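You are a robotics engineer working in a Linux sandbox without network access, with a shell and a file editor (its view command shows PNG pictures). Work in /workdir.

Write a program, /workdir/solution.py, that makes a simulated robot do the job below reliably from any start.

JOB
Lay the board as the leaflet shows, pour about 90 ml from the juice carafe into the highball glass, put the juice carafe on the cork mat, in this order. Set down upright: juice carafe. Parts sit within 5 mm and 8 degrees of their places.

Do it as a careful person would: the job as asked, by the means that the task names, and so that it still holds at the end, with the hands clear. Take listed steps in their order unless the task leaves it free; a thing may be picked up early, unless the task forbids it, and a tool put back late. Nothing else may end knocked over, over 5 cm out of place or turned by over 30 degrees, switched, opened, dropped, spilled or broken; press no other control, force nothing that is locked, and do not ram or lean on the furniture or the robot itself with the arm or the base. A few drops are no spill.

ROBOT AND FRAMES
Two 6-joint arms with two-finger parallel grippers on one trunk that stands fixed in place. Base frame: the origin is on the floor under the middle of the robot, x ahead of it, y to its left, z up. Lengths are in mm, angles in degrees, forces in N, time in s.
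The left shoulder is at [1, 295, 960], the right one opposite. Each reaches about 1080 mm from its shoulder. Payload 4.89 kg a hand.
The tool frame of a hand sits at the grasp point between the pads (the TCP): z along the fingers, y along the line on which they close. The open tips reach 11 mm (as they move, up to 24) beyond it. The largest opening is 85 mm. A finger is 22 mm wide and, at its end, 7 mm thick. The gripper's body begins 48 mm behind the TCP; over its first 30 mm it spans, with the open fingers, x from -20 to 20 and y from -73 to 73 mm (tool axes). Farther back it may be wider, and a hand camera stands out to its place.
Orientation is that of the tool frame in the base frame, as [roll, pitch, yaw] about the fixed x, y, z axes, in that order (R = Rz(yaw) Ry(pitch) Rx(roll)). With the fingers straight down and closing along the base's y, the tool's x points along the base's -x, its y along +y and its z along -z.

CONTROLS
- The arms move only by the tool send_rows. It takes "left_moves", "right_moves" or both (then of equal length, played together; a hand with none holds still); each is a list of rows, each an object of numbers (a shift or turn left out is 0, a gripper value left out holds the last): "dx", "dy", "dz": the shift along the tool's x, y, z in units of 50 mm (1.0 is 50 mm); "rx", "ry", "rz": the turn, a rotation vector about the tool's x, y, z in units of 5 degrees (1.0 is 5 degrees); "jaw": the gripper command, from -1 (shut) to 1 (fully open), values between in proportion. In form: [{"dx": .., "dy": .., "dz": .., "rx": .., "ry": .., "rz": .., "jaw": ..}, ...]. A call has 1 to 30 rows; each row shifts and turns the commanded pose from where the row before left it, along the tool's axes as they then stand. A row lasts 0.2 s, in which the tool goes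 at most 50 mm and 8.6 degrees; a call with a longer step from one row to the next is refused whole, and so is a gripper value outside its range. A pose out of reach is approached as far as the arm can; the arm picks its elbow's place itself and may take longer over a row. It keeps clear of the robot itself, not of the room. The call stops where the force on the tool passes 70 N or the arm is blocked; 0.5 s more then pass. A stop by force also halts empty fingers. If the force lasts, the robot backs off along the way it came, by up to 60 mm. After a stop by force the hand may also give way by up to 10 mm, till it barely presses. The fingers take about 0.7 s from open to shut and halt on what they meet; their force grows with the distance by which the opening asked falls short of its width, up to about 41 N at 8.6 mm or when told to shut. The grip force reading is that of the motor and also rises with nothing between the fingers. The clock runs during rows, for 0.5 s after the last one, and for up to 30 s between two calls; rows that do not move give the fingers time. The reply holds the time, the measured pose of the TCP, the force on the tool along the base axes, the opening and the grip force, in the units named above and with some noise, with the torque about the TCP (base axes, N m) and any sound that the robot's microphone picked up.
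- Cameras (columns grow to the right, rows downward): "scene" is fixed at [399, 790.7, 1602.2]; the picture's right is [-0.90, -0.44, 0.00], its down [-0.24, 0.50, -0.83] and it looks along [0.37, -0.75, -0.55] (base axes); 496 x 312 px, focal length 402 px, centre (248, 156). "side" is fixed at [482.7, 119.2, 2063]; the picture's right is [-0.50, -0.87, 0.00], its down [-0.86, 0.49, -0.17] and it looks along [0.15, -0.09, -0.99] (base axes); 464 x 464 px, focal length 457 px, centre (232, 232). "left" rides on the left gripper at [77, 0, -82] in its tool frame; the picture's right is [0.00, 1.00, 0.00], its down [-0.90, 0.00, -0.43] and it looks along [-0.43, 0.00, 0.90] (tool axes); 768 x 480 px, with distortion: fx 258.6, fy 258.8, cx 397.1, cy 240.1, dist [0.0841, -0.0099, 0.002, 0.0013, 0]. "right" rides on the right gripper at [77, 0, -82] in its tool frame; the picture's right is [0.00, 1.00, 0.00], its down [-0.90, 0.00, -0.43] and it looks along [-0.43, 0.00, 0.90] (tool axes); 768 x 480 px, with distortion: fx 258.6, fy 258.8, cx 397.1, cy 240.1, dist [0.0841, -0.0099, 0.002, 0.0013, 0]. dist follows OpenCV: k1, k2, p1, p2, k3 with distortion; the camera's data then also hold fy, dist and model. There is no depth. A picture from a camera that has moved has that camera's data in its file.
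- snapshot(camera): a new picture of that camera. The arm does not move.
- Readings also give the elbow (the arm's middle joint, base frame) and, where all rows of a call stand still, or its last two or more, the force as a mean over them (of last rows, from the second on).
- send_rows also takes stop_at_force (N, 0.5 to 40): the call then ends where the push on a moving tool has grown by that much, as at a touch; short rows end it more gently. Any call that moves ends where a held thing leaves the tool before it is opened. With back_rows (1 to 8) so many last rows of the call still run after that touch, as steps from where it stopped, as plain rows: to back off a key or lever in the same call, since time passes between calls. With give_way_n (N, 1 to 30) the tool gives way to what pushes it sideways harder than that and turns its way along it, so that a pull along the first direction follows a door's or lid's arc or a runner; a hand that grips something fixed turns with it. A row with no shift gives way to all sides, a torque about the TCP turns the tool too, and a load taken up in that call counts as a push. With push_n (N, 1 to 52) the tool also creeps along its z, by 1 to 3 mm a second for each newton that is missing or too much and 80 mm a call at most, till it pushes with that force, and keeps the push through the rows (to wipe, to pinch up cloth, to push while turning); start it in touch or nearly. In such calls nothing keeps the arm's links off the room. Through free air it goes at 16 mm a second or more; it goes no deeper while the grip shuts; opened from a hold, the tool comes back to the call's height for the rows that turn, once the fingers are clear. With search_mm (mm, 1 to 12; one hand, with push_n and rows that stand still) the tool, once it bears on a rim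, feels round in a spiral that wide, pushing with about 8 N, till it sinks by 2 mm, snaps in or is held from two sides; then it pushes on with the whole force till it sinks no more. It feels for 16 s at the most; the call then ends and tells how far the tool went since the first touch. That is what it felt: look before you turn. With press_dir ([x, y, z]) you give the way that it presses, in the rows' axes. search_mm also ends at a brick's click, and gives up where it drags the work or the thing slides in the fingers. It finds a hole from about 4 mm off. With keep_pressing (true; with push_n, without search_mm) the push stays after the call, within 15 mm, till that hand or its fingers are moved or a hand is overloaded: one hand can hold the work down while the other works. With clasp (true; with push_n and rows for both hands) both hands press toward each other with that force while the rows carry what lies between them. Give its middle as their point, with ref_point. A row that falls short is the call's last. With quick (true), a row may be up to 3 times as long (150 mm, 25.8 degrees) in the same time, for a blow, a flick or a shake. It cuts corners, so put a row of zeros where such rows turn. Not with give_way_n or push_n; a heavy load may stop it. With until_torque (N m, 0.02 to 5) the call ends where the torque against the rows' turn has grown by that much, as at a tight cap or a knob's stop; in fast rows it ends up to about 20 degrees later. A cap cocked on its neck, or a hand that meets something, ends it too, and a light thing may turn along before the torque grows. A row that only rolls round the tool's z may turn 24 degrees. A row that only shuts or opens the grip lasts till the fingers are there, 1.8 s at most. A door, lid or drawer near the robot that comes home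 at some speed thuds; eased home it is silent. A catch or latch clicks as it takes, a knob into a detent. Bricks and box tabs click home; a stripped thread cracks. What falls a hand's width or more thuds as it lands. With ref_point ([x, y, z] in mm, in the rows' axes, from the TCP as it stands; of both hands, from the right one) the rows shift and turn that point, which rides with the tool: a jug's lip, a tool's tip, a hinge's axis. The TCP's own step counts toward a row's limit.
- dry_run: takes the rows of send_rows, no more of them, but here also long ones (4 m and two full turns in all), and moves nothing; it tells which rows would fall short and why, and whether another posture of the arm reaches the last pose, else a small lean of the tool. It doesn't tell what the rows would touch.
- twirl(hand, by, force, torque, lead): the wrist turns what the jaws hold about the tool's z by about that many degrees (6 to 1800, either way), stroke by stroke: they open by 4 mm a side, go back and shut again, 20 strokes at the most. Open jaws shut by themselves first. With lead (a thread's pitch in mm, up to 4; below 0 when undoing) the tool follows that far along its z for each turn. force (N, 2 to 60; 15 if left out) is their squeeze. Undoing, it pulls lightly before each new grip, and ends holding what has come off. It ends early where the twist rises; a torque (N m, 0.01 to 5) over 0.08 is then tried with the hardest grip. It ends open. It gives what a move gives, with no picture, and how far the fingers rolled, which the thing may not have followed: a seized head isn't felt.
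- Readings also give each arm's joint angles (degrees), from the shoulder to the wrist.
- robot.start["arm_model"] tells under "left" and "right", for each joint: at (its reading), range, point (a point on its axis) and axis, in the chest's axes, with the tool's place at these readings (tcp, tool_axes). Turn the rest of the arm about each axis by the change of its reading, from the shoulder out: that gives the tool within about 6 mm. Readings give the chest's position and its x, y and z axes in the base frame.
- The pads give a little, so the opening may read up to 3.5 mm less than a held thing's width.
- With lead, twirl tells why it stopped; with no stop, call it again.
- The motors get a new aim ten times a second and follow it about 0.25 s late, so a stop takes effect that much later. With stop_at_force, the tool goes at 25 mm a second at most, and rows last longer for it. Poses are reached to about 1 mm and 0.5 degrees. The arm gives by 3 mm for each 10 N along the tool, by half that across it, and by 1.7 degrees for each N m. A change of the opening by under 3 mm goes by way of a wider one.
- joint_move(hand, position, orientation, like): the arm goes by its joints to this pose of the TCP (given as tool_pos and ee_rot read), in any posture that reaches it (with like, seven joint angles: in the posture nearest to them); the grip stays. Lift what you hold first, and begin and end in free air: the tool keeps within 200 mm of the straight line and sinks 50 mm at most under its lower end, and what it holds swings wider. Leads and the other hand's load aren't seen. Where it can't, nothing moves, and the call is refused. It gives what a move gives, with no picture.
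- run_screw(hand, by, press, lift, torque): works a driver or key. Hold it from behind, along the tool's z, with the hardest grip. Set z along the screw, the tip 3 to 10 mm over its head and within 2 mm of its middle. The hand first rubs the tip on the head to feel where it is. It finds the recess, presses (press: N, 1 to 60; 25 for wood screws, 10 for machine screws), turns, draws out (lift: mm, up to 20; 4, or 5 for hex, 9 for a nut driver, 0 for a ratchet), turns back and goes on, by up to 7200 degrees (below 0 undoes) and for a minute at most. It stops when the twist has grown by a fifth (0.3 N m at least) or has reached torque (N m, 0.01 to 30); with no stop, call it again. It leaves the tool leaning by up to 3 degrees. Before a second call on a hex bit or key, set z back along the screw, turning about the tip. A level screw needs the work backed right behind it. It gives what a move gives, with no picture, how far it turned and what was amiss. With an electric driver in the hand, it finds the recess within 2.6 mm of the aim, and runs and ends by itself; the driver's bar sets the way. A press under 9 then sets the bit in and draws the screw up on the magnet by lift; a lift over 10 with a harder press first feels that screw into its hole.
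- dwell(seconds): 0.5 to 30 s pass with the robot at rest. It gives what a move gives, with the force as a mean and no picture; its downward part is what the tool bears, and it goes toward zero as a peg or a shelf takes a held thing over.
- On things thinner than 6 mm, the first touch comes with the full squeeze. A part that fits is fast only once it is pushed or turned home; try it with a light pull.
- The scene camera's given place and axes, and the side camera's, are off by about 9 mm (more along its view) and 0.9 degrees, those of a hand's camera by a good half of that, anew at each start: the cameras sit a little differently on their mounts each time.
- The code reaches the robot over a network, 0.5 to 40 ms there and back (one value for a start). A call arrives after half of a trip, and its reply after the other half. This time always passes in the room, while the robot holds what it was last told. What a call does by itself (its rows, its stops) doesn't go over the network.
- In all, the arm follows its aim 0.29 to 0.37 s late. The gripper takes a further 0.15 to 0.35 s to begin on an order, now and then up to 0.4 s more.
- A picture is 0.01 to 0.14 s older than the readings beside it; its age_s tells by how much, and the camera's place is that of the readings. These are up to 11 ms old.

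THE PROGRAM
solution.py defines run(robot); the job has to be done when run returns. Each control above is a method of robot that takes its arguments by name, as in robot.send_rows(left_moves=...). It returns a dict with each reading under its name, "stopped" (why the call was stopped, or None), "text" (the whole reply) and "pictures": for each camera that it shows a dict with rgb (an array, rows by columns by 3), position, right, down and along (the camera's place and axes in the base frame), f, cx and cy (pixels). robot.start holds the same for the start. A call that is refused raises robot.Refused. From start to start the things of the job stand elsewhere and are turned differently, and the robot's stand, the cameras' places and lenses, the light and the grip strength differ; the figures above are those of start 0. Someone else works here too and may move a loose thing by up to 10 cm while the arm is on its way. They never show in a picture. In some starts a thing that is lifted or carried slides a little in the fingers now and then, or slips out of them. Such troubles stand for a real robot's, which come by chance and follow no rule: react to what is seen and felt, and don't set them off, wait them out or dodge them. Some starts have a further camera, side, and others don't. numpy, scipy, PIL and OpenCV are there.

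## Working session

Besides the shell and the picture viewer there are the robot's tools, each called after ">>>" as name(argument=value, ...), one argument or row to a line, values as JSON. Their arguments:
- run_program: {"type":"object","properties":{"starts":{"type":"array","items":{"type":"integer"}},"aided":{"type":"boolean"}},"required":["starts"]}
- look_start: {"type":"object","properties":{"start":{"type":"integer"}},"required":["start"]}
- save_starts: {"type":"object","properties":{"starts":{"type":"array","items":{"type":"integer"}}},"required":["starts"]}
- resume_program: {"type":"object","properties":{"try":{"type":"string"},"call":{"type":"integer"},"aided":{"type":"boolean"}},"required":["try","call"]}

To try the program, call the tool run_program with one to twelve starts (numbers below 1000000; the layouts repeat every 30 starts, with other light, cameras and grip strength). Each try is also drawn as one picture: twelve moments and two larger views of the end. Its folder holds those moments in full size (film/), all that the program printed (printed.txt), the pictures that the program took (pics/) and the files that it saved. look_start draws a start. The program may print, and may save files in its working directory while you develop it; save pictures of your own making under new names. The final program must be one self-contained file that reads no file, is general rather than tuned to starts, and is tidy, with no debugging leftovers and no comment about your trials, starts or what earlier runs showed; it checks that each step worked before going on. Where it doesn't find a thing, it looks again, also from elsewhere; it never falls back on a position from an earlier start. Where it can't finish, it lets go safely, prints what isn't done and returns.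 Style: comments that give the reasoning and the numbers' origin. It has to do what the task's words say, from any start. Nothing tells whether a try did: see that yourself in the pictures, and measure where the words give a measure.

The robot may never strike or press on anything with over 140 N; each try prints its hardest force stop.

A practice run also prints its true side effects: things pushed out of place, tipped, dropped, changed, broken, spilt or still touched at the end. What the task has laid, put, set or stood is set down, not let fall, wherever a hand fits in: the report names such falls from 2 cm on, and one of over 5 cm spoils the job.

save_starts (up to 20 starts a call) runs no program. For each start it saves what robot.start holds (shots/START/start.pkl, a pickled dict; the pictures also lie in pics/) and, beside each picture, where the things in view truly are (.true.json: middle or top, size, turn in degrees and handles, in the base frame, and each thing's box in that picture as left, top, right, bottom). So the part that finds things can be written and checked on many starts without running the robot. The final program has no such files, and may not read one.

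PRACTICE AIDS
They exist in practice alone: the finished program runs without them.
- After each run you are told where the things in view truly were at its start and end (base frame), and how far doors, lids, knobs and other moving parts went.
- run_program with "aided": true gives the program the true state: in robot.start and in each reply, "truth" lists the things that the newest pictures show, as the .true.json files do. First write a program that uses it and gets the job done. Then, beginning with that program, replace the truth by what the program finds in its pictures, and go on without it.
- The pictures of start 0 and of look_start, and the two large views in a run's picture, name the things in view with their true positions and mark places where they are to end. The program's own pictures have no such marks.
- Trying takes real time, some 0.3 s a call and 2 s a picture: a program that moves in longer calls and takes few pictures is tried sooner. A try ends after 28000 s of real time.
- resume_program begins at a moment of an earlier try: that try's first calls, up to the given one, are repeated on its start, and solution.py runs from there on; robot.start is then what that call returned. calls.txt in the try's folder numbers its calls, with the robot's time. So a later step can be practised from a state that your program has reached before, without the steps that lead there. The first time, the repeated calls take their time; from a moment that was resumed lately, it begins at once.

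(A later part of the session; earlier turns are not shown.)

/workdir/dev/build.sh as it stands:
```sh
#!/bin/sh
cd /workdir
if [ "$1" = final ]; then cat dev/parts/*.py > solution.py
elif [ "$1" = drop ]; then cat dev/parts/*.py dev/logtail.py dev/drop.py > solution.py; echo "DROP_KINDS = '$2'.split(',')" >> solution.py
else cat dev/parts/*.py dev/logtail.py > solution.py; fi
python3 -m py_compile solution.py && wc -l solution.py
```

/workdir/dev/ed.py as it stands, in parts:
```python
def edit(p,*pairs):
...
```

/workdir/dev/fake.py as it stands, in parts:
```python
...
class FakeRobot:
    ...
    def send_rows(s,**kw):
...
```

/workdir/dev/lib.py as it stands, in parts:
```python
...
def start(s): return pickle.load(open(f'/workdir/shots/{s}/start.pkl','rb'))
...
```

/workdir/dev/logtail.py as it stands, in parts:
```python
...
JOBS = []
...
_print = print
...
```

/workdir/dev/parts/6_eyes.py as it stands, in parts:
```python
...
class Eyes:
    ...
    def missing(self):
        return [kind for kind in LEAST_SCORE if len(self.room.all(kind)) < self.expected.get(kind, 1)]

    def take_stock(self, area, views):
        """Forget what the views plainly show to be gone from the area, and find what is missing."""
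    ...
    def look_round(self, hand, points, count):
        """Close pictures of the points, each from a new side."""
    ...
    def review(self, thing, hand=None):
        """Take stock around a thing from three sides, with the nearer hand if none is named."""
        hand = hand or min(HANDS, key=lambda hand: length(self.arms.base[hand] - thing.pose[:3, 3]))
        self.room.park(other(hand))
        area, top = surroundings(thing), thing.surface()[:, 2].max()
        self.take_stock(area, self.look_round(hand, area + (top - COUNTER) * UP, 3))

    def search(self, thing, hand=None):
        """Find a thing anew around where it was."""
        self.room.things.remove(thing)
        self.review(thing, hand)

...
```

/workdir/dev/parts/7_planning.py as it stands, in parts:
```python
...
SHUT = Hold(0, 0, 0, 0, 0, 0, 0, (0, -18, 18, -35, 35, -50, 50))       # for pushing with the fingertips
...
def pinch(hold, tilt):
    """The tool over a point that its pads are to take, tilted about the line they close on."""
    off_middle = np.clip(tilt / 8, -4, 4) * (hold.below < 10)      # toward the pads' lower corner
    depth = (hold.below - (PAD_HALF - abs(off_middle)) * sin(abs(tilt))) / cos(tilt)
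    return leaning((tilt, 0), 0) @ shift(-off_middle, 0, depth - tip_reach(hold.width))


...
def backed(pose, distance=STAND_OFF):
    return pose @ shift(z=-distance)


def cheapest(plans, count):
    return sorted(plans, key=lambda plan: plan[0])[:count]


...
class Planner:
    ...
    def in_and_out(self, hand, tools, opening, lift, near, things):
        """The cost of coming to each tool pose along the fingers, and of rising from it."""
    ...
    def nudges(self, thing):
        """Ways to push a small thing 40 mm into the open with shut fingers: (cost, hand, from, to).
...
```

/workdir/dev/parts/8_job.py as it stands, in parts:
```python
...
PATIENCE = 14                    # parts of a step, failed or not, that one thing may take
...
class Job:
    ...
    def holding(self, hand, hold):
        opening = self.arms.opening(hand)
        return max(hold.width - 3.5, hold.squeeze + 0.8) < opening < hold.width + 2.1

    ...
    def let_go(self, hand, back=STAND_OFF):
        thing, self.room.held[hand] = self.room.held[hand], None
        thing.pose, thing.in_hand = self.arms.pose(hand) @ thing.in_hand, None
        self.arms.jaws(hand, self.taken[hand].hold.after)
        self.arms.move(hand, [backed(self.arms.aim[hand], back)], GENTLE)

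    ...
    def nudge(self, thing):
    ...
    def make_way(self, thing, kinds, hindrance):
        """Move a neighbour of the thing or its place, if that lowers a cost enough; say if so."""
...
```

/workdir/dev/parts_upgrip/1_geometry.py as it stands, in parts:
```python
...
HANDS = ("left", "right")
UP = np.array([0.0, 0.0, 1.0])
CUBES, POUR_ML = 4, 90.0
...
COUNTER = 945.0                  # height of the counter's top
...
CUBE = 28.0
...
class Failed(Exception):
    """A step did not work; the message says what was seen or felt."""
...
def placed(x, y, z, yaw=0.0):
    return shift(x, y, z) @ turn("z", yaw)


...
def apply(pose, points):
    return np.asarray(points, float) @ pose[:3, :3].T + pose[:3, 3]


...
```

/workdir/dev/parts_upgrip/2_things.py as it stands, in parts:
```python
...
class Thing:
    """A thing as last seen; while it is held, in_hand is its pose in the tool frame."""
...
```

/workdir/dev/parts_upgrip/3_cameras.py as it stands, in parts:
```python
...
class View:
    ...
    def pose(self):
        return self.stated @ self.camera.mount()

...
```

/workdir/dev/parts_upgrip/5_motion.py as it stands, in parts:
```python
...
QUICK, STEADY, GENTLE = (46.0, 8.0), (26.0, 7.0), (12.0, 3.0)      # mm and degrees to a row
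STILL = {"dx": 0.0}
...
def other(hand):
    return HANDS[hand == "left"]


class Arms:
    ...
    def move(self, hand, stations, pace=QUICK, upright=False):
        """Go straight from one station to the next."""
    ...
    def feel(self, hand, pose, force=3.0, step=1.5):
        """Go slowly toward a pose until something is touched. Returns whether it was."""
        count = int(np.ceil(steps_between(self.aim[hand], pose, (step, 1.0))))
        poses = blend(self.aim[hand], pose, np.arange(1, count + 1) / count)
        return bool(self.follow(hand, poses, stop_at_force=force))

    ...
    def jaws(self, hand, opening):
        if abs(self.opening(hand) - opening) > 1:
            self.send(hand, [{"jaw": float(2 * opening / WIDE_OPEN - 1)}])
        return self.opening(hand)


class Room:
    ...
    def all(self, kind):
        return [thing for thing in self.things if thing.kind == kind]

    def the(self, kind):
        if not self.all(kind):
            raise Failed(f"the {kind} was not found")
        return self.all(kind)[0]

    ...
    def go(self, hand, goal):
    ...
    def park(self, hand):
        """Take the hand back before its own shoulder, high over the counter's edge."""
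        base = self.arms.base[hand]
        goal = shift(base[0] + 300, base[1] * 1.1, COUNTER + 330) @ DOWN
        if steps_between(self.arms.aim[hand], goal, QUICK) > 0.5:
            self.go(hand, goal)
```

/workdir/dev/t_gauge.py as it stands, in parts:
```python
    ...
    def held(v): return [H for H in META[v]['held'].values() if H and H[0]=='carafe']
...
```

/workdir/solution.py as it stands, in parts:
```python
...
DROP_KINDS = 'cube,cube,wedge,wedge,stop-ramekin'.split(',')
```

View /workdir/v/show.png

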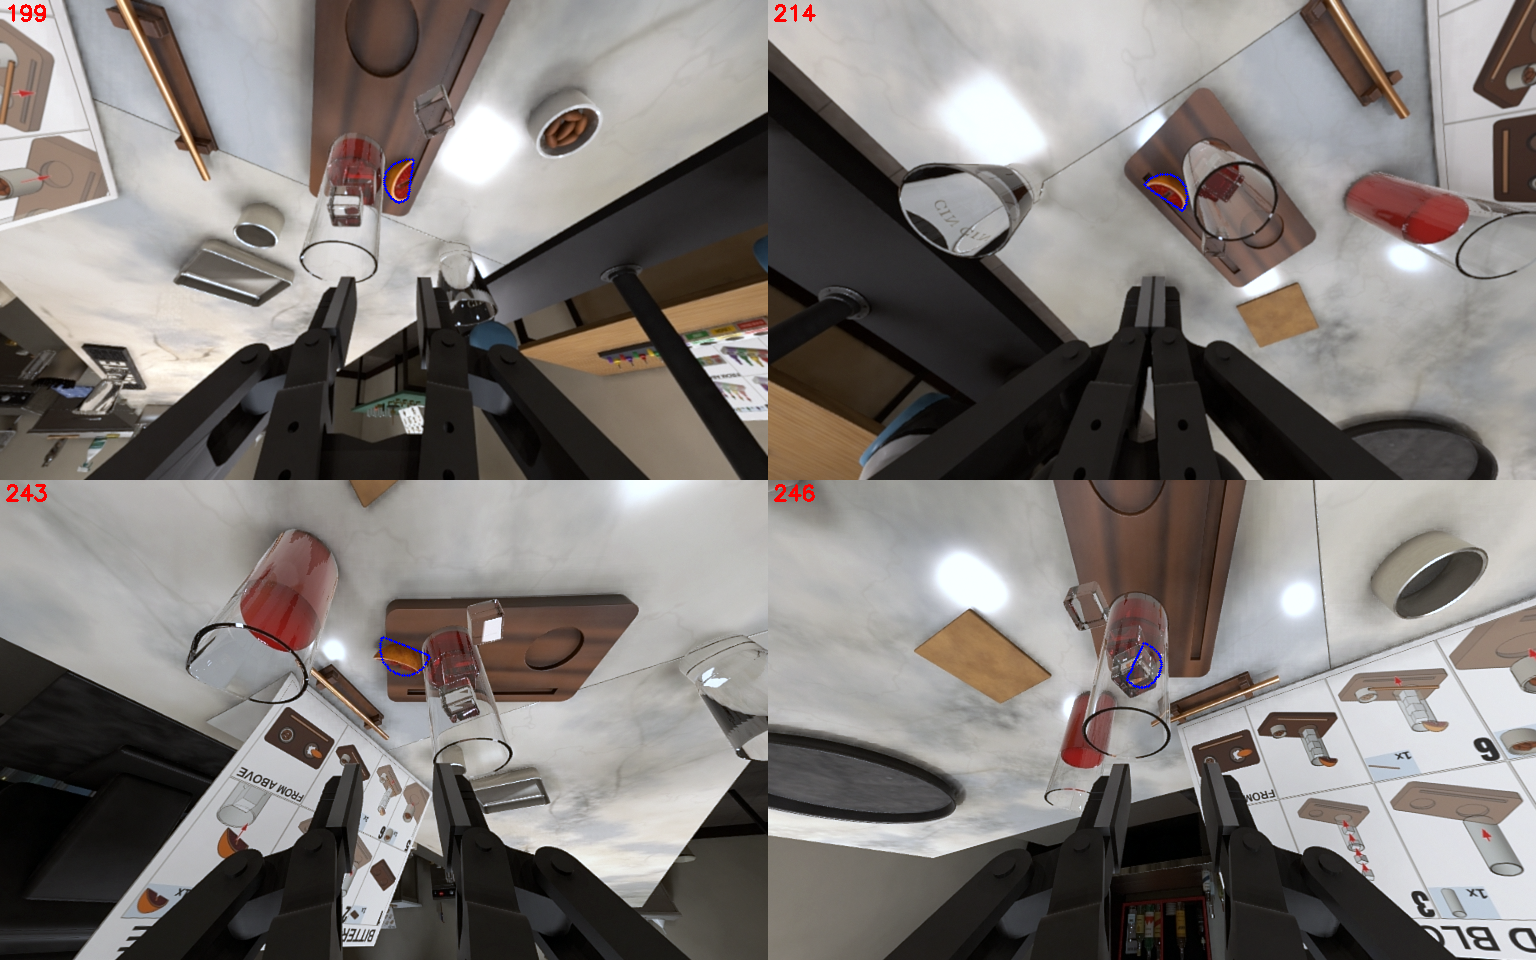

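```bash
cd /workdir; rm -rf dev/parts_ctx7; cp -r dev/parts dev/parts_ctx7; cat dev/parts/1_geometry.py | sed -n 1,223p
```

```text
"""Lay the serving board as the leaflet shows, pour 90 ml of juice, put the carafe on the mat.

The leaflet's steps: the highball glass into the larger recess, four ice cubes into the glass,
the orange wedge onto the rim (pointing at the board's nearer end), the almond ramekin into the
smaller recess, the straw into the groove.

The hand cameras are calibrated on the veins of the marble, and every thing is found by fitting
its known shape to their pictures. Each grip is chosen among many for reach and clearance, the
thing and its place are looked at again just before they are touched, and each step is checked.
Lengths are in mm, angles in degrees, forces in N; a pose is a 4 x 4 matrix in the base frame.
"""
from collections import Counter, namedtuple
from contextlib import suppress
from copy import copy
from functools import cached_property, lru_cache
from itertools import combinations, product

import cv2
import numpy as np
from scipy.optimize import least_squares
from scipy.spatial import ConvexHull
from scipy.spatial.transform import Rotation

HANDS = ("left", "right")
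UP = np.array([0.0, 0.0, 1.0])
CUBES, POUR_ML = 4, 90.0

# The furniture and the things, as measured in calibrated close-ups and by touch.
COUNTER = 945.0                  # height of the counter's top
WORK_RADIUS = 580.0              # the counter is searched this far around the board
BOARD = (240.0, 130.0, 22.0)
SEAT = 15.0                      # floors of the recesses and the groove, over the counter
GLASS_SEAT, GLASS_SEAT_R = (-50.0, 16.0), 31.4      # in the board's frame
RAMEKIN_SEAT, RAMEKIN_SEAT_R = (62.0, 16.0), 27.8
GROOVE, GROOVE_SIZE = (0.0, -46.0), (187.0, 12.0)
MAT = (100.0, 100.0, 5.0)
PAN, PAN_FLOOR = (150.0, 150.0, 26.0), 4.0
REST = (120.0, 28.0, 21.0)
STRAW_LENGTH, STRAW_R, STRAW_ON_REST = 180.0, 4.0, 20.0
CUBE = 28.0
WEDGE = (58.0, 23.0, 31.0)       # along its straight edge, across the peel, edge to peel
WEDGE_LYING = 69.0               # its roll when it lies on a cut face
WEDGE_UPTURNED = 169.5           # and when it rests on its peel
NOTCH = 17.5                     # how deep a rim goes into the wedge
SPOUT = 36.0                     # the carafe's lip, from its axis
CARAFE_BORE = 25.8               # its inner radius
LEAFLET, LEAFLET_LEAN = (420.0, 306.0), 30.0
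ROUND = {                        # outer radius and height of what is round
    "glass": (29.5, 145.0), "carafe": (29.0, 145.0), "ramekin": (26.0, 34.0),
    "cup": (27.0, 40.0), "tumbler": (44.5, 115.0),
}


class Failed(Exception):
    """A step did not work; the message says what was seen or felt."""


class Lost(Exception):
    """Something is not to be found on the counter, from any side."""


# ---------------------------------------------------------------- poses

def shift(x=0.0, y=0.0, z=0.0):
    pose = np.eye(4)
    pose[:3, 3] = x, y, z
    return pose


def spin(vector):
    """The turn about a rotation vector."""
    pose = np.eye(4)
    pose[:3, :3] = cv2.Rodrigues(np.radians(np.asarray(vector, float)))[0]
    return pose


def turn(axis, angle):
    return spin(angle * np.eye(3)["xyz".index(axis)])


def placed(x, y, z, yaw=0.0):
    return shift(x, y, z) @ turn("z", yaw)


def raised(pose, height):
    return shift(z=height) @ pose


def apply(pose, points):
    return np.asarray(points, float) @ pose[:3, :3].T + pose[:3, 3]


def between(a, b):
    """Pose b in the frame of pose a."""
    return np.linalg.inv(a) @ b


def turn_of(pose):
    return Rotation.from_matrix(pose[:3, :3]).as_rotvec(degrees=True)


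def yaw_of(pose):
    return np.degrees(np.arctan2(pose[1, 0], pose[0, 0]))


def wrapped(angle, period=360.0):
    return (angle + period / 2) % period - period / 2


def length(vectors):
    return np.linalg.norm(vectors, axis=-1)


def apart(a, b):
    """Level distance between two poses."""
    return length(a[:2, 3] - b[:2, 3])


def sin(angle):
    return np.sin(np.radians(angle))


def cos(angle):
    return np.cos(np.radians(angle))


DOWN = np.diag([-1.0, 1.0, -1.0, 1.0])      # fingers down, closing along y, camera toward -x


def leaning(lean, yaw):
    """The tool turned by yaw, its fingers then swung toward the level vector lean."""
    return spin([lean[1], -lean[0], 0.0]) @ turn("z", yaw) @ DOWN


def lean_and_yaw(pose):
    level = pose[:2, 2]
    lean = level / max(length(level), 1e-9) * np.degrees(np.arctan2(length(level), -pose[2, 2]))
    return lean, yaw_of(spin([-lean[1], lean[0], 0.0]) @ pose @ DOWN)


# ---------------------------------------------------------------- the robot's shape

# From robot.start["arm_model"], turned back to all joints at zero.
UPPER_ARM, FOREARM, WRIST_SIDE, WRIST_LINK, TOOL_LENGTH = 425.0, 392.0, 134.0, 100.0, 242.0
# The joints' ranges, cut where the arm nears a stretched elbow or a straight wrist.
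JOINT_LOW = np.array([-120.0, -50.0, 7.0, -60.0, 18.0, -171.0])
JOINT_HIGH = np.array([120.0, 100.0, 152.0, 200.0, 162.0, 171.0])
SHOULDER_CORNER = (215.0, 72.0)  # of its housing: from the first joint's axis, and inward of the arm
REACH = 1040.0                   # on the counter, from the first joint's axis
WIDE_OPEN = 85.0
PAD_HALF = 11.0


def solve_arm(base, poses):
    """Joint angles (elbow up) for tool poses, and balls (x, y, z, radius) that cover the links.

    A pose beyond reach comes out with the elbow at 0, which is out of range."""
    side = np.sign(base[1])
    wrist = poses[:, :3, 3] - TOOL_LENGTH * poses[:, :3, 2] - base
    out = np.sqrt(np.maximum(wrist[:, 0] ** 2 + wrist[:, 1] ** 2 - WRIST_SIDE ** 2, 1.0))
    heading = np.arctan2(wrist[:, 1], wrist[:, 0]) + np.arctan2(side * WRIST_SIDE, out)
    ahead = np.stack([np.cos(heading), np.sin(heading), 0 * out], 1)
    left = np.cross(UP, ahead)
    in_plane = np.stack([ahead, left, UP + 0 * left], 1) @ poses[:, :3, :3]
    x, z = in_plane[:, :, 0].T, in_plane[:, :, 2].T
    bend = np.arccos(np.clip(-side * z[1], -1, 1))
    pitch = np.arctan2(-z[0], -z[2])
    c, s = np.cos(pitch), np.sin(pitch)
    roll = np.arctan2(np.cos(bend) * (s * x[0] + c * x[2]) - side * np.sin(bend) * x[1],
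                      s * x[2] - c * x[0])
    far, high = out - WRIST_LINK * c, wrist[:, 2] + WRIST_LINK * s
    elbow = np.arccos(np.clip((far ** 2 + high ** 2 - UPPER_ARM ** 2 - FOREARM ** 2)
                              / (2 * UPPER_ARM * FOREARM), -1, 1))
    shoulder = np.arctan2(far, high) - np.arctan2(FOREARM * np.sin(elbow),
                                                  UPPER_ARM + FOREARM * np.cos(elbow))
    joints = np.degrees(np.stack([-side * heading, shoulder, elbow,
                                  shoulder + elbow - pitch, bend, roll], 1))

    def point(forward, inward, up):
        return base + forward[:, None] * ahead - side * inward * left + up[:, None] * UP

    ef, eh = UPPER_ARM * np.sin(shoulder), UPPER_ARM * np.cos(shoulder)
    balls = [(point(k * ef, 138, k * eh), 62) for k in (0.6, 0.8, 1.0)]
    balls += [(point(ef + k * (far - ef), 7, eh + k * (high - eh)), 62 if k < 0.3 else 46)
              for k in np.linspace(0, 1, 9)]
    balls += [(point(far, inward, high), 48) for inward in (-15, 50, 95, WRIST_SIDE)]
    balls += [(point(far + k * c, WRIST_SIDE, high - k * s), 48) for k in (-20, 50)]
    return joints, np.stack([np.c_[p, np.full(len(p), r)] for p, r in balls], 1)


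def in_range(joints):
    return np.all((joints > JOINT_LOW) & (joints < JOINT_HIGH), -1)


def tip_reach(opening):
    """How far the fingertips stand beyond the TCP: they swing on links 57 mm long."""
    return np.sqrt(57.15 ** 2 - (opening / 2 - 5.5) ** 2) - 32.55


@lru_cache(maxsize=None)
def hand_balls(opening):
    """Balls (x, y, z, radius) in the tool frame: bare points on the fingers, coarser behind."""
    tip, pad = tip_reach(opening), opening / 2
    finger = [(x, pad + y, tip - z, 0) for x, y, z in
              product((-PAD_HALF, -4, 4, PAD_HALF), (0, 7.5), (0,))]
    finger += [(x, pad + y, tip - z, 0) for x, y, z in
               product((-PAD_HALF, PAD_HALF), (0, 7.5), (9, 18, 27, 36))]
    finger += [(x, pad + 14, tip - z, 0) for x, z in product((-7, 0, 7), (5, 15, 25, 35))]
    for x in (-8, 8):
        finger.append((x, pad + 12, tip - 48, 11))
        finger += [(x, pad + 21 + k * (40 - 0.85 * pad - 5), tip - 52 - k * (tip + 24), 13)
                   for k in (0, 0.33, 0.67, 1)]
    finger += [(0, 20, -68, 20), (0, 35, -90, 22)]
    body = [(0, 0, -68, 20), (82, 0, -96, 23), (55, 0, -112, 12), (-36, 0, -98, 25)]
    body += [(0, 0, -z, 43) for z in (120, 150, 180, 210, 240, 265)]
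    return np.vstack([finger, np.array(finger) * [1, -1, 1, 1], body])


def carried(poses, balls):
    """Balls given in the tool frame, at each of the poses."""
    centres = balls[:, :3] @ poses[:, :3, :3].transpose(0, 2, 1) + poses[:, None, :3, 3]
    return np.concatenate([centres, np.broadcast_to(balls[:, 3:], centres.shape[:2] + (1,))], 2)
```

```bash
cd /workdir; cat > /tmp/e.py <<'E'
import sys; sys.path.insert(0,'/workdir/dev')
from ed import edit
edit('1',('CUBE = 28.0\n','CUBE = 28.0\nGLASS_FLOOR = 12.0               # the thickness of the glass\'s base\n'))
edit('6',('''        self.take_stock(area, self.look_round(hand, area + (top - COUNTER) * UP, 3))
''','''        views = self.look_round(hand, area + (top - COUNTER) * UP, 3)
        if not views:
            raise Failed(f"the {hand} camera finds no clear view of the {thing.kind}")
        self.take_stock(area, views)
'''),
('''            if hints and "cube" in self.missing():
                self.review(Thing("cube", hints[0].pose))
''','''            if hints and "cube" in self.missing():
                with suppress(Failed):
                    self.review(Thing("cube", hints[0].pose))
'''))
edit('7',('''    def out_of_the_way(self''','''    def probes(self, point, vessel):
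        """Ways to reach a point inside a vessel with shut fingers: (cost, hand, pose)."""
        tools = [placed(*point, yaw) @ pinch(SHUT, tilt) for yaw in range(0, 360, 30) for tilt in (0, -12, 12)]
        return [(cost, hand, tool) for hand in HANDS for cost, tool
                in zip(self.in_and_out(hand, tools, 0, 0, [vessel], self.room.things), tools) if cost < np.inf]

    def out_of_the_way(self'''))
edit('8',
('''        self.taken, self.foreseen, self.cup_moved = {}, set(), False
''','''        self.taken, self.foreseen, self.cup_moved, self.ice_fell = {}, set(), False, False
'''),
(('    def nudge(self, thing):','    def make_way('),'''    def poke(self, ways):
        """Feel along the cheapest of the ways with shut fingers; say whether anything stopped them."""
        if not ways:
            return False
        _, hand, *tools = cheapest(ways, 1)[0]
        self.room.park(other(hand))
        self.arms.jaws(hand, 0)
        self.room.go(hand, backed(tools[0]))
        stopped = any(self.arms.feel(hand, tool, 4.0, 3.0) for tool in tools)
        self.arms.move(hand, [backed(self.arms.aim[hand])], GENTLE)
        return stopped

'''),
('self.nudge(thing)','self.poke(planner.nudges(thing))'),
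(('    def catch_up(self):','        if self.eyes.missing():\n            for hand'),'''    def feel_for_ice(self):
        """The cubes stand on one another in the glass, so all are in if the topmost can be felt."""
        glass = self.room.the("glass")
        into_top = apply(glass.pose, (GLASS_FLOOR + CUBES * CUBE - 8) * UP)
        if self.poke(self.planner.probes(into_top, glass)):
            self.eyes.expected["cube"] = 0
        self.ice_fell = False

    def catch_up(self):
        """Notice a load that has slipped out, and find whatever is missing."""
        for hand, load in self.room.held.items():
            if load and not self.holding(hand, self.taken[hand].hold):
                self.let_go(hand, back=0)
                load.pose = placed(*load.pose[:2, 3], COUNTER)
                self.ice_fell |= load.kind == "cube"
                self.eyes.search(load, hand)
        if self.ice_fell and self.eyes.missing() == ["cube"]:       # it may have fallen into the glass
            if self.room.all("cube"):
                return
            self.feel_for_ice()
'''))
E
python3 /tmp/e.py; sed -n 205,291p dev/parts/3_cameras.py; cat > dev/drop.py <<'E'

# ======== development only: open the fingers in mid-carry, to practise the recovery
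DROPPED = Counter(); PATIENCE = 16
def DROP(s, name, kw):
    if name != 'send_rows' or not JOBS: return
    rng = np.random.default_rng(s.n + int(s.start['pictures']['scene']['rgb'].sum()))
    W = [f.name for f in _tb.extract_stack()]; want = Counter(DROP_KINDS)
    for h in HANDS:
        t = JOBS[0].held[h]; rows = kw.get(h + '_moves', [])
        if not t: continue
        if 'stop-' + t.kind in want and 'fetch_forward' not in W and 'make_way' not in W: s.over = True; raise KeyboardInterrupt
        k = None
        if DROPPED[t.kind] < want[t.kind] and 'carry_over' in W and len(rows) > 5 and rng.random() < .75:
            k = int(rng.uniform(0, 1) * len(rows)); DROPPED[t.kind] += 1
        elif t.kind == 'cube' and DROPPED['in'] < want['in'] and 'lower' in W and len(rows) > 2:
            k = len(rows) - 1; DROPPED['in'] += 1
        if k is not None:
            w = s.last[h + '_width']
            rows = [dict(r) for r in rows[:k + 3]]; rows[k]['jaw'] = min(2 * (w + 8) / 85 - 1, 1.0)
            s._r.send_rows(**{h + '_moves': (rows + [STILL] * 3)[:30]})
            r = s._r.send_rows(**{h + '_moves': [{'jaw': max(2 * (w - 7) / 85 - 1, -1.0)}]})
            _print('[%d] DROP' % s.n, t.kind)
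            return dict(r, stopped='drop')
E
dev/build.sh drop in,ramekin,straw,stop-carafe
```

```text
    for (a, (pattern_a, valid_a)), (b, (pattern_b, valid_b)) in combinations(
            [(k, veins(view, plane)) for k, view in enumerate(views)], 2):
        shared = cv2.blur(valid_a * valid_b, (2 * half + 1, 2 * half + 1))
        wide = half + reach
        for i, j in np.argwhere(shared[wide:-wide:32, wide:-wide:32] > 0.97) * 32 + wide:
            alike = cv2.matchTemplate(pattern_b[i - wide:i + wide + 1, j - wide:j + wide + 1],
                                      pattern_a[i - half:i + half + 1, j - half:j + half + 1],
                                      cv2.TM_CCOEFF_NORMED)
            u, v = np.unravel_index(alike.argmax(), alike.shape)
            if alike[u, v] < 0.55 or min(u, v) == 0 or max(u, v) == 2 * reach:
                continue
            # A quadric through the peak gives its place between pixels, and how well it is pinned.
            peak = alike[u - 1:u + 2, v - 1:v + 2].astype(float)
            slope = np.array([peak[2, 1] - peak[0, 1], peak[1, 2] - peak[1, 0]]) / 2
            twist = (peak[0, 2] + peak[2, 0] - peak[0, 0] - peak[2, 2]) / 4
            bend = np.array([[3 * peak[1, 1] - peak[:, 1].sum(), twist],
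                             [twist, 3 * peak[1, 1] - peak[1].sum()]])
            if np.linalg.eigvalsh(bend)[0] > 0.01:
                there = plane[i + u - reach, j + v - reach] + [*np.linalg.solve(bend, slope), 0]
                yield (a, b, views[a].local(plane[i, j]), views[b].local(there),
                       np.linalg.cholesky(bend / (0.3 * (1.1 - peak[1, 1]))).T)


def calibrate(views, area):
    """Find how the hand cameras truly sit: only then do all views agree on the marble's veins."""
    cameras = list(dict.fromkeys(view.camera for view in views))
    plane = level_grid(area.min(0)[:2], area.max(0)[:2], COUNTER, 1.0)
    likely = np.tile([4.0, 4.0, 4.0, 0.5, 0.5, 0.5], len(cameras))      # the stated errors

    def misfit(errors):
        for camera, error in zip(cameras, errors.reshape(-1, 6)):
            camera.error = error.copy()
        poses = np.array([view.pose() for view in views])
        hits = []
        for index, rays in ((first, rays_first), (second, rays_second)):
            eyes, ways = poses[index, :3, 3], np.einsum("nij,nj->ni", poses[index, :3, :3], rays)
            hits.append(eyes[:, :2] + ways[:, :2] * (COUNTER - eyes[:, 2:]) / ways[:, 2:])
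        return np.r_[np.einsum("nij,nj->ni", weights, hits[0] - hits[1]).ravel(),
                     0.1 * errors / likely]

    errors = np.concatenate([camera.error for camera in cameras])
    for reach in (20, 4):
        matches = list(vein_matches(views, plane, reach))
        if len(matches) < 40:
            return np.inf
        first, second, rays_first, rays_second, weights = map(np.array, zip(*matches))
        for loss in ("soft_l1", "cauchy"):
            errors = least_squares(misfit, errors, loss=loss, f_scale=0.4).x
        left_over = np.median(np.abs(misfit(errors)))
        for view in views:
            view.forget()
    return left_over


def front_edge(views, middle):
    """The counter's front edge: its normal, away from the robot, and its distance along that.

    It is the line with the most marble beyond it and the least before it."""
    plane = level_grid(middle[:2] - WORK_RADIUS, middle[:2] + WORK_RADIUS, COUNTER, 7.0)
    seen, marble = cv2.split(sum(view.at(np.dstack([view.free, view.marble]), plane) for view in views))
    near = length(plane - middle) < WORK_RADIUS
    points, votes, lines = plane[near], ((seen - 2 * marble) / (seen + 0.5))[near], []
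    for normal in [np.array([cos(yaw), sin(yaw), 0.0]) for yaw in range(-70, 71)]:
        order = np.argsort(points @ normal)
        gains = np.cumsum(votes[order])
        lines.append((gains.max(), normal, points[order[gains.argmax()]] @ normal))
    return max(lines, key=lambda line: line[0])[1:]


def work_area(views):
    """Points of the counter around the board, from the uncalibrated pictures of the start."""
    plane = level_grid((0, -1300), (1300, 1300), COUNTER, 10.0)
    seen, marble, wood = 0.1, 0.0, 0.0
    for view in views:
        bright, red, yellow = view.tones
        brown = (np.abs(bright + 0.85) < 0.45) & (np.abs(red - 0.28) < 0.2) & (yellow < red + 0.03)
        maps = view.at(np.dstack([view.free, view.marble, brown * view.free]), plane)
        seen, marble, wood = seen + maps[..., 0], marble + maps[..., 1], wood + maps[..., 2]
    # The board is a brown patch 130 mm wide with marble all round it.
    around = (blur(marble, 14) - blur(marble, 7) / 4) / (blur(seen, 14) - blur(seen, 7) / 4)
    score = blur(wood / (seen + 0.5), 4) * around ** 2
    board = plane[np.unravel_index(score.argmax(), score.shape)]
    near = length(plane - board) < WORK_RADIUS
    slab = cv2.morphologyEx(np.uint8((marble / seen > 0.45) & near), cv2.MORPH_OPEN, disc(3))
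    hull = cv2.convexHull(cv2.findNonZero(slab | (length(plane - board) < 250)))
    inside = (cv2.fillConvexPoly(slab, hull, 1) > 0) & near
    return plane[::4, ::4][inside[::4, ::4]]
2261 solution.py
```

>>> run_program(
  starts=[315,316,317,318,319,320],
  aided=true,
)

```text
start 315: the program crashed; ended at 171 s after 74 calls; force stops 0; side effects: none; picture: runs/024_start315/film.png
truly, at the start (base frame, mm): serving board middle [723.0, -119.0, 956.0], turned -55.0 degrees; highball glass middle [544.0, -356.0, 1017.0], turned 164.0 degrees; large ice cube middle [590.0, 245.0, 959.0], turned 113.0 degrees; large ice cube middle [652.0, 112.0, 959.0], turned 157.0 degrees; large ice cube middle [720.0, 104.0, 959.0], turned -152.0 degrees; large ice cube middle [614.0, 177.0, 959.0], turned -109.0 degrees; notched orange wedge middle [795.0, 61.0, 983.0], turned -85.0 degrees; almond ramekin middle [526.0, -138.0, 962.0], turned -139.0 degrees; copper straw middle [890.0, -38.0, 965.0], turned -103.0 degrees; juice carafe middle [946.0, -322.0, 1018.0], turned -175.0 degrees; cork mat top [720.0, -360.0, 950.0], turned -90.0 degrees; rocks glass middle [510.0, 10.0, 1002.0], turned -79.0 degrees
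truly, at the end (base frame, mm): serving board middle [723.0, -119.0, 956.0], turned -55.0 degrees; highball glass middle [709.0, -68.0, 1032.0], turned 108.0 degrees; large ice cube middle [599.0, -222.0, 959.0], turned 90.0 degrees; large ice cube middle [652.0, 112.0, 959.0], turned 157.0 degrees; large ice cube middle [720.0, 104.0, 959.0], turned -152.0 degrees; large ice cube middle [614.0, 177.0, 959.0], turned -109.0 degrees; notched orange wedge middle [795.0, 61.0, 983.0], turned -85.0 degrees; almond ramekin middle [526.0, -138.0, 962.0], turned -139.0 degrees; copper straw middle [890.0, -38.0, 965.0], turned -103.0 degrees; juice carafe middle [946.0, -322.0, 1018.0], turned -175.0 degrees; cork mat top [720.0, -360.0, 950.0], turned -90.0 degrees
[74] Not done: the ice cubes into the glass; the orange wedge onto the rim; the ramekin into its recess; 
real 374 cpu 104 sim 171 calls 75
Traceback (most recent call last):
  File "solution.py", line 2233, in run
    try: _run(spy); AFTER()
         ~~~~^^^^^
  File "solution.py", line 2190, in run
    job.work()
    ~~~~~~~~^^
  File "solution.py", line 2162, in work
    self.advance(step)
    ~~~~~~~~~~~~^^^^^^
  File "solution.py", line 2117, in advance
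    return self.pour(hand) if step == "juice" else self.put(hand)
                                                   ~~~~~~~~^^^^^^
  File "solution.py", line 1882, in put
    self.lower(hand, base.pose @ on_base)
    ~~~~~~~~~~^^^^^^^^^^^^^^^^^^^^^^^^^^^
  File "solution.py", line 1859, in lower
    arms.move(hand, [raised(tool, edge + 12)], GENTLE)
    ~~~~~~~~~^^^^^^^^^^^^^^^^^^^^^^^^^^^^^^^^^^^^^^^^^
  File "solution.py", line 1056, in move
    why = self.follow(hand, poses)
  File "solution.py", line 1042, in follow
    if self.send(hand, rows[first:first + 30], **options):
       ~~~~~~~~~^^^^^^^^^^^^^^^^^^^^^^^^^^^^^^^^^^^^^^^^^
  File "solution.py", line 1025, in send
    self.read = self.robot.send_rows(**{hand + "_moves": rows}, **options)
                ~~~~~~~~~~~~~~~~~~~~^^^^^^^^^^^^^^^^^^^^^^^^^^^^^^^^^^^^^^
  File "solution.py", line 2216, in call
    r = DROP(s, name, kw) or getattr(s._r, name)(**kw); s._keep(name, kw, r); s.over |= r.get('time', 0) > 1500; return r
        ~~~~^^^^^^^^^^^^^
  File "solution.py", line 2255, in DROP
    w = s.last[h + '_width']
        ~~~~~~^^^^^^^^^^^^^^
KeyError: 'right_width'

start 316: the program crashed; ended at 226 s after 87 calls; force stops 0; side effects: none; picture: runs/024_start316/film.png
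truly, at the start (base frame, mm): serving board middle [610.0, 519.0, 956.0], turned -49.0 degrees; highball glass middle [514.0, 271.0, 1017.0], turned 141.0 degrees; large ice cube middle [436.0, 353.0, 959.0], turned -107.0 degrees; large ice cube middle [581.0, 778.0, 959.0], turned -87.0 degrees; large ice cube middle [400.0, 584.0, 959.0], turned 78.0 degrees; large ice cube middle [240.0, 678.0, 959.0], turned -3.0 degrees; notched orange wedge middle [516.0, 724.0, 983.0], turned -23.0 degrees; almond ramekin middle [659.0, 222.0, 962.0], turned -86.0 degrees; copper straw middle [718.0, 624.0, 965.0], turned -53.0 degrees; juice carafe middle [521.0, 396.0, 1018.0], turned 175.0 degrees; cork mat top [764.0, 325.0, 950.0], turned -45.0 degrees; rocks glass middle [354.0, 438.0, 1002.0], turned -34.0 degrees
truly, at the end (base frame, mm): serving board middle [610.0, 519.0, 956.0], turned -49.0 degrees; highball glass middle [587.0, 567.0, 1032.0], turned 92.0 degrees; large ice cube middle [600.0, 700.0, 959.0], turned -150.0 degrees; large ice cube middle [581.0, 778.0, 959.0], turned -87.0 degrees; large ice cube middle [400.0, 584.0, 959.0], turned 78.0 degrees; large ice cube middle [240.0, 678.0, 959.0], turned -3.0 degrees; notched orange wedge middle [516.0, 724.0, 983.0], turned -23.0 degrees; almond ramekin middle [659.0, 222.0, 962.0], turned -86.0 degrees; copper straw middle [718.0, 624.0, 965.0], turned -53.0 degrees; juice carafe middle [521.0, 396.0, 1018.0], turned 175.0 degrees; cork mat top [764.0, 325.0, 950.0], turned -45.0 degrees; rocks glass middle [354.0, 438.0, 1002.0], turned -34.0 degrees; garnish cup middle [493.0, 734.0, 965.0], turned -23.0 degrees
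[87] Not done: the ice cubes into the glass; the orange wedge onto the rim; the ramekin into its recess; 
real 426 cpu 125 sim 226 calls 88
Traceback (most recent call last):
  File "solution.py", line 2233, in run
    try: _run(spy); AFTER()
         ~~~~^^^^^
  File "solution.py", line 2190, in run
    job.work()
    ~~~~~~~~^^
  File "solution.py", line 2162, in work
    self.advance(step)
    ~~~~~~~~~~~~^^^^^^
  File "solution.py", line 2117, in advance
    return self.pour(hand) if step == "juice" else self.put(hand)
                                                   ~~~~~~~~^^^^^^
  File "solution.py", line 1882, in put
    self.lower(hand, base.pose @ on_base)
    ~~~~~~~~~~^^^^^^^^^^^^^^^^^^^^^^^^^^^
  File "solution.py", line 1859, in lower
    arms.move(hand, [raised(tool, edge + 12)], GENTLE)
    ~~~~~~~~~^^^^^^^^^^^^^^^^^^^^^^^^^^^^^^^^^^^^^^^^^
  File "solution.py", line 1056, in move
    why = self.follow(hand, poses)
  File "solution.py", line 1042, in follow
    if self.send(hand, rows[first:first + 30], **options):
       ~~~~~~~~~^^^^^^^^^^^^^^^^^^^^^^^^^^^^^^^^^^^^^^^^^
  File "solution.py", line 1025, in send
    self.read = self.robot.send_rows(**{hand + "_moves": rows}, **options)
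                ~~~~~~~~~~~~~~~~~~~~^^^^^^^^^^^^^^^^^^^^^^^^^^^^^^^^^^^^^^
  File "solution.py", line 2216, in call
    r = DROP(s, name, kw) or getattr(s._r, name)(**kw); s._keep(name, kw, r); s.over |= r.get('time', 0) > 1500; return r
        ~~~~^^^^^^^^^^^^^
  File "solution.py", line 2255, in DROP
    w = s.last[h + '_width']
        ~~~~~~^^^^^^^^^^^^^^
KeyError: 'left_width'

start 317: the program crashed; ended at 189 s after 85 calls; force stops 0; side effects: none; picture: runs/024_start317/film.png
truly, at the start (base frame, mm): serving board middle [770.0, -6.0, 956.0], turned -97.0 degrees; highball glass middle [523.0, -218.0, 1017.0], turned 3.0 degrees; large ice cube middle [768.0, 183.0, 959.0], turned 168.0 degrees; large ice cube middle [515.0, 3.0, 959.0], turned -141.0 degrees; large ice cube middle [644.0, 146.0, 959.0], turned -56.0 degrees; large ice cube middle [550.0, 198.0, 959.0], turned 9.0 degrees; notched orange wedge middle [872.0, 213.0, 983.0], turned -89.0 degrees; almond ramekin middle [638.0, 13.0, 962.0], turned 89.0 degrees; copper straw middle [899.0, -7.0, 965.0], turned -92.0 degrees; juice carafe middle [603.0, -129.0, 1018.0], turned 81.0 degrees; cork mat top [720.0, -260.0, 950.0], turned -90.0 degrees; rocks glass middle [510.0, 110.0, 1002.0], turned -79.0 degrees
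truly, at the end (base frame, mm): serving board middle [770.0, -6.0, 956.0], turned -97.0 degrees; highball glass middle [794.0, 41.0, 1032.0], turned 56.0 degrees; large ice cube middle [768.0, 183.0, 959.0], turned 168.0 degrees; large ice cube middle [640.0, 260.0, 959.0], turned -150.0 degrees; large ice cube middle [644.0, 146.0, 959.0], turned -56.0 degrees; large ice cube middle [550.0, 198.0, 959.0], turned 9.0 degrees; notched orange wedge middle [872.0, 213.0, 983.0], turned -89.0 degrees; almond ramekin middle [638.0, 13.0, 962.0], turned 89.0 degrees; copper straw middle [899.0, -7.0, 965.0], turned -92.0 degrees; juice carafe middle [603.0, -129.0, 1018.0], turned 81.0 degrees; cork mat top [720.0, -260.0, 950.0], turned -90.0 degrees
[67] glass did not show.
[85] Not done: the ice cubes into the glass; the orange wedge onto the rim; the ramekin into its recess; 
real 390 cpu 102 sim 189 calls 86
Traceback (most recent call last):
  File "solution.py", line 2233, in run
    try: _run(spy); AFTER()
         ~~~~^^^^^
  File "solution.py", line 2190, in run
    job.work()
    ~~~~~~~~^^
  File "solution.py", line 2162, in work
    self.advance(step)
    ~~~~~~~~~~~~^^^^^^
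  File "solution.py", line 2117, in advance
    return self.pour(hand) if step == "juice" else self.put(hand)
                                                   ~~~~~~~~^^^^^^
  File "solution.py", line 1882, in put
    self.lower(hand, base.pose @ on_base)
    ~~~~~~~~~~^^^^^^^^^^^^^^^^^^^^^^^^^^^
  File "solution.py", line 1859, in lower
    arms.move(hand, [raised(tool, edge + 12)], GENTLE)
    ~~~~~~~~~^^^^^^^^^^^^^^^^^^^^^^^^^^^^^^^^^^^^^^^^^
  File "solution.py", line 1056, in move
    why = self.follow(hand, poses)
  File "solution.py", line 1042, in follow
    if self.send(hand, rows[first:first + 30], **options):
       ~~~~~~~~~^^^^^^^^^^^^^^^^^^^^^^^^^^^^^^^^^^^^^^^^^
  File "solution.py", line 1025, in send
    self.read = self.robot.send_rows(**{hand + "_moves": rows}, **options)
                ~~~~~~~~~~~~~~~~~~~~^^^^^^^^^^^^^^^^^^^^^^^^^^^^^^^^^^^^^^
  File "solution.py", line 2216, in call
    r = DROP(s, name, kw) or getattr(s._r, name)(**kw); s._keep(name, kw, r); s.over |= r.get('time', 0) > 1500; return r
        ~~~~^^^^^^^^^^^^^
  File "solution.py", line 2255, in DROP
    w = s.last[h + '_width']
        ~~~~~~^^^^^^^^^^^^^^
KeyError: 'left_width'

start 318: the program crashed; ended at 345 s after 153 calls; force stops 0; side effects: none; picture: runs/024_start318/film.png
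truly, at the start (base frame, mm): serving board middle [719.0, -12.0, 956.0], turned -89.0 degrees; highball glass middle [694.0, -390.0, 1017.0], turned 140.0 degrees; large ice cube middle [635.0, 181.0, 959.0], turned 134.0 degrees; large ice cube middle [909.0, 293.0, 959.0], turned 177.0 degrees; large ice cube middle [675.0, 376.0, 963.0], turned 163.0 degrees; large ice cube middle [767.0, 367.0, 963.0], turned 64.0 degrees; notched orange wedge middle [838.0, 184.0, 983.0], turned -101.0 degrees; almond ramekin middle [545.0, -281.0, 962.0], turned -51.0 degrees; copper straw middle [859.0, 5.0, 965.0], turned -77.0 degrees; juice carafe middle [547.0, -185.0, 1018.0], turned 41.0 degrees; cork mat top [720.0, -260.0, 950.0], turned -90.0 degrees; rocks glass middle [510.0, 110.0, 1002.0], turned -79.0 degrees
truly, at the end (base frame, mm): serving board middle [719.0, -12.0, 956.0], turned -89.0 degrees; highball glass middle [735.0, 37.0, 1032.0], turned 170.0 degrees; large ice cube middle [561.0, -19.0, 959.0], turned 90.0 degrees; large ice cube middle [909.0, 293.0, 959.0], turned 177.0 degrees; large ice cube middle [675.0, 376.0, 963.0], turned 163.0 degrees; large ice cube middle [767.0, 367.0, 963.0], turned 64.0 degrees; notched orange wedge middle [838.0, 184.0, 983.0], turned -101.0 degrees; almond ramekin middle [545.0, -281.0, 962.0], turned -51.0 degrees; copper straw middle [859.0, 5.0, 965.0], turned -77.0 degrees; juice carafe middle [547.0, -185.0, 1018.0], turned 41.0 degrees; cork mat top [720.0, -260.0, 950.0], turned -90.0 degrees
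[153] Not done: the ice cubes into the glass; the orange wedge onto the rim; the ramekin into its recess; 
real 494 cpu 139 sim 345 calls 154
Traceback (most recent call last):
  File "solution.py", line 2233, in run
    try: _run(spy); AFTER()
         ~~~~^^^^^
  File "solution.py", line 2190, in run
    job.work()
    ~~~~~~~~^^
  File "solution.py", line 2162, in work
    self.advance(step)
    ~~~~~~~~~~~~^^^^^^
  File "solution.py", line 2117, in advance
    return self.pour(hand) if step == "juice" else self.put(hand)
                                                   ~~~~~~~~^^^^^^
  File "solution.py", line 1882, in put
    self.lower(hand, base.pose @ on_base)
    ~~~~~~~~~~^^^^^^^^^^^^^^^^^^^^^^^^^^^
  File "solution.py", line 1859, in lower
    arms.move(hand, [raised(tool, edge + 12)], GENTLE)
    ~~~~~~~~~^^^^^^^^^^^^^^^^^^^^^^^^^^^^^^^^^^^^^^^^^
  File "solution.py", line 1056, in move
    why = self.follow(hand, poses)
  File "solution.py", line 1042, in follow
    if self.send(hand, rows[first:first + 30], **options):
       ~~~~~~~~~^^^^^^^^^^^^^^^^^^^^^^^^^^^^^^^^^^^^^^^^^
  File "solution.py", line 1025, in send
    self.read = self.robot.send_rows(**{hand + "_moves": rows}, **options)
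                ~~~~~~~~~~~~~~~~~~~~^^^^^^^^^^^^^^^^^^^^^^^^^^^^^^^^^^^^^^
  File "solution.py", line 2216, in call
    r = DROP(s, name, kw) or getattr(s._r, name)(**kw); s._keep(name, kw, r); s.over |= r.get('time', 0) > 1500; return r
        ~~~~^^^^^^^^^^^^^
  File "solution.py", line 2255, in DROP
    w = s.last[h + '_width']
        ~~~~~~^^^^^^^^^^^^^^
KeyError: 'left_width'

start 319: the program crashed; ended at 183 s after 75 calls; force stops 0; side effects: none; picture: runs/024_start319/film.png
truly, at the start (base frame, mm): serving board middle [732.0, 58.0, 956.0], turned -93.0 degrees; highball glass middle [615.0, -257.0, 1017.0], turned -79.0 degrees; large ice cube middle [721.0, 262.0, 959.0], turned -94.0 degrees; large ice cube middle [861.0, 310.0, 963.0], turned 179.0 degrees; large ice cube middle [704.0, 385.0, 959.0], turned 107.0 degrees; large ice cube middle [650.0, 233.0, 959.0], turned 47.0 degrees; notched orange wedge middle [893.0, 172.0, 951.0], turned 48.0 degrees; almond ramekin middle [530.0, -111.0, 962.0], turned -63.0 degrees; copper straw middle [880.0, 35.0, 965.0], turned -92.0 degrees; juice carafe middle [822.0, -121.0, 1018.0], turned -151.0 degrees; cork mat top [720.0, -260.0, 950.0], turned -90.0 degrees; rocks glass middle [510.0, 110.0, 1002.0], turned -79.0 degrees
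truly, at the end (base frame, mm): serving board middle [732.0, 58.0, 956.0], turned -93.0 degrees; highball glass middle [750.0, 107.0, 1032.0], turned -22.0 degrees; large ice cube middle [721.0, 262.0, 959.0], turned -94.0 degrees; large ice cube middle [861.0, 310.0, 963.0], turned 179.0 degrees; large ice cube middle [704.0, 385.0, 959.0], turned 107.0 degrees; large ice cube middle [601.0, 20.0, 959.0], turned 0.0 degrees; notched orange wedge middle [893.0, 172.0, 951.0], turned 48.0 degrees; almond ramekin middle [530.0, -111.0, 962.0], turned -63.0 degrees; copper straw middle [880.0, 35.0, 965.0], turned -92.0 degrees; juice carafe middle [822.0, -121.0, 1018.0], turned -151.0 degrees; cork mat top [720.0, -260.0, 950.0], turned -90.0 degrees
[75] Not done: the ice cubes into the glass; the orange wedge onto the rim; the ramekin into its recess; 
real 364 cpu 98 sim 183 calls 76
Traceback (most recent call last):
  File "solution.py", line 2233, in run
    try: _run(spy); AFTER()
         ~~~~^^^^^
  File "solution.py", line 2190, in run
    job.work()
    ~~~~~~~~^^
  File "solution.py", line 2162, in work
    self.advance(step)
    ~~~~~~~~~~~~^^^^^^
  File "solution.py", line 2117, in advance
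    return self.pour(hand) if step == "juice" else self.put(hand)
                                                   ~~~~~~~~^^^^^^
  File "solution.py", line 1882, in put
    self.lower(hand, base.pose @ on_base)
    ~~~~~~~~~~^^^^^^^^^^^^^^^^^^^^^^^^^^^
  File "solution.py", line 1859, in lower
    arms.move(hand, [raised(tool, edge + 12)], GENTLE)
    ~~~~~~~~~^^^^^^^^^^^^^^^^^^^^^^^^^^^^^^^^^^^^^^^^^
  File "solution.py", line 1056, in move
    why = self.follow(hand, poses)
  File "solution.py", line 1042, in follow
    if self.send(hand, rows[first:first + 30], **options):
       ~~~~~~~~~^^^^^^^^^^^^^^^^^^^^^^^^^^^^^^^^^^^^^^^^^
  File "solution.py", line 1025, in send
    self.read = self.robot.send_rows(**{hand + "_moves": rows}, **options)
                ~~~~~~~~~~~~~~~~~~~~^^^^^^^^^^^^^^^^^^^^^^^^^^^^^^^^^^^^^^
  File "solution.py", line 2216, in call
    r = DROP(s, name, kw) or getattr(s._r, name)(**kw); s._keep(name, kw, r); s.over |= r.get('time', 0) > 1500; return r
        ~~~~^^^^^^^^^^^^^
  File "solution.py", line 2255, in DROP
    w = s.last[h + '_width']
        ~~~~~~^^^^^^^^^^^^^^
KeyError: 'left_width'

start 320: the program crashed; ended at 178 s after 75 calls; force stops 0; side effects: none; picture: runs/024_start320/film.png
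truly, at the start (base frame, mm): serving board middle [722.0, 35.0, 956.0], turned 15.0 degrees; highball glass middle [487.0, -307.0, 1017.0], turned -52.0 degrees; large ice cube middle [590.0, 218.0, 959.0], turned 4.0 degrees; large ice cube middle [666.0, 185.0, 959.0], turned -63.0 degrees; large ice cube middle [745.0, 177.0, 959.0], turned 145.0 degrees; large ice cube middle [910.0, 304.0, 959.0], turned -117.0 degrees; notched orange wedge middle [827.0, 190.0, 983.0], turned -97.0 degrees; almond ramekin middle [630.0, -122.0, 962.0], turned 150.0 degrees; copper straw middle [889.0, -9.0, 965.0], turned -94.0 degrees; juice carafe middle [533.0, -160.0, 1018.0], turned 114.0 degrees; cork mat top [720.0, -260.0, 950.0], turned -90.0 degrees; rocks glass middle [510.0, 110.0, 1002.0], turned -79.0 degrees
truly, at the end (base frame, mm): serving board middle [722.0, 35.0, 956.0], turned 15.0 degrees; highball glass middle [670.0, 37.0, 1032.0], turned -67.0 degrees; large ice cube middle [519.0, -21.0, 959.0], turned -60.0 degrees; large ice cube middle [666.0, 185.0, 959.0], turned -63.0 degrees; large ice cube middle [745.0, 177.0, 959.0], turned 145.0 degrees; large ice cube middle [910.0, 304.0, 959.0], turned -117.0 degrees; notched orange wedge middle [827.0, 190.0, 983.0], turned -97.0 degrees; almond ramekin middle [630.0, -122.0, 962.0], turned 150.0 degrees; copper straw middle [889.0, -9.0, 965.0], turned -94.0 degrees; juice carafe middle [533.0, -160.0, 1018.0], turned 114.0 degrees; cork mat top [720.0, -260.0, 950.0], turned -90.0 degrees
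[75] Not done: the ice cubes into the glass; the orange wedge onto the rim; the ramekin into its recess; 
real 381 cpu 102 sim 178 calls 76
Traceback (most recent call last):
  File "solution.py", line 2233, in run
    try: _run(spy); AFTER()
         ~~~~^^^^^
  File "solution.py", line 2190, in run
    job.work()
    ~~~~~~~~^^
  File "solution.py", line 2162, in work
    self.advance(step)
    ~~~~~~~~~~~~^^^^^^
  File "solution.py", line 2117, in advance
    return self.pour(hand) if step == "juice" else self.put(hand)
                                                   ~~~~~~~~^^^^^^
  File "solution.py", line 1882, in put
    self.lower(hand, base.pose @ on_base)
    ~~~~~~~~~~^^^^^^^^^^^^^^^^^^^^^^^^^^^
  File "solution.py", line 1859, in lower
    arms.move(hand, [raised(tool, edge + 12)], GENTLE)
    ~~~~~~~~~^^^^^^^^^^^^^^^^^^^^^^^^^^^^^^^^^^^^^^^^^
  File "solution.py", line 1056, in move
    why = self.follow(hand, poses)
  File "solution.py", line 1042, in follow
    if self.send(hand, rows[first:first + 30], **options):
       ~~~~~~~~~^^^^^^^^^^^^^^^^^^^^^^^^^^^^^^^^^^^^^^^^^
  File "solution.py", line 1025, in send
    self.read = self.robot.send_rows(**{hand + "_moves": rows}, **options)
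                ~~~~~~~~~~~~~~~~~~~~^^^^^^^^^^^^^^^^^^^^^^^^^^^^^^^^^^^^^^
  File "solution.py", line 2216, in call
    r = DROP(s, name, kw) or getattr(s._r, name)(**kw); s._keep(name, kw, r); s.over |= r.get('time', 0) > 1500; return r
        ~~~~^^^^^^^^^^^^^
  File "solution.py", line 2255, in DROP
    w = s.last[h + '_width']
        ~~~~~~^^^^^^^^^^^^^^
KeyError: 'left_width'
```

```bash
cd /workdir; sed -i "s/w = s.last\[h + '_width'\]/w = JOBS[0].arms.opening(h)/" dev/drop.py; dev/build.sh drop in,ramekin,straw,stop-carafe; df -h /workdir | tail -1
```

```text
2261 solution.py
/dev/vda        252G  8.5G   73G  11% /
```

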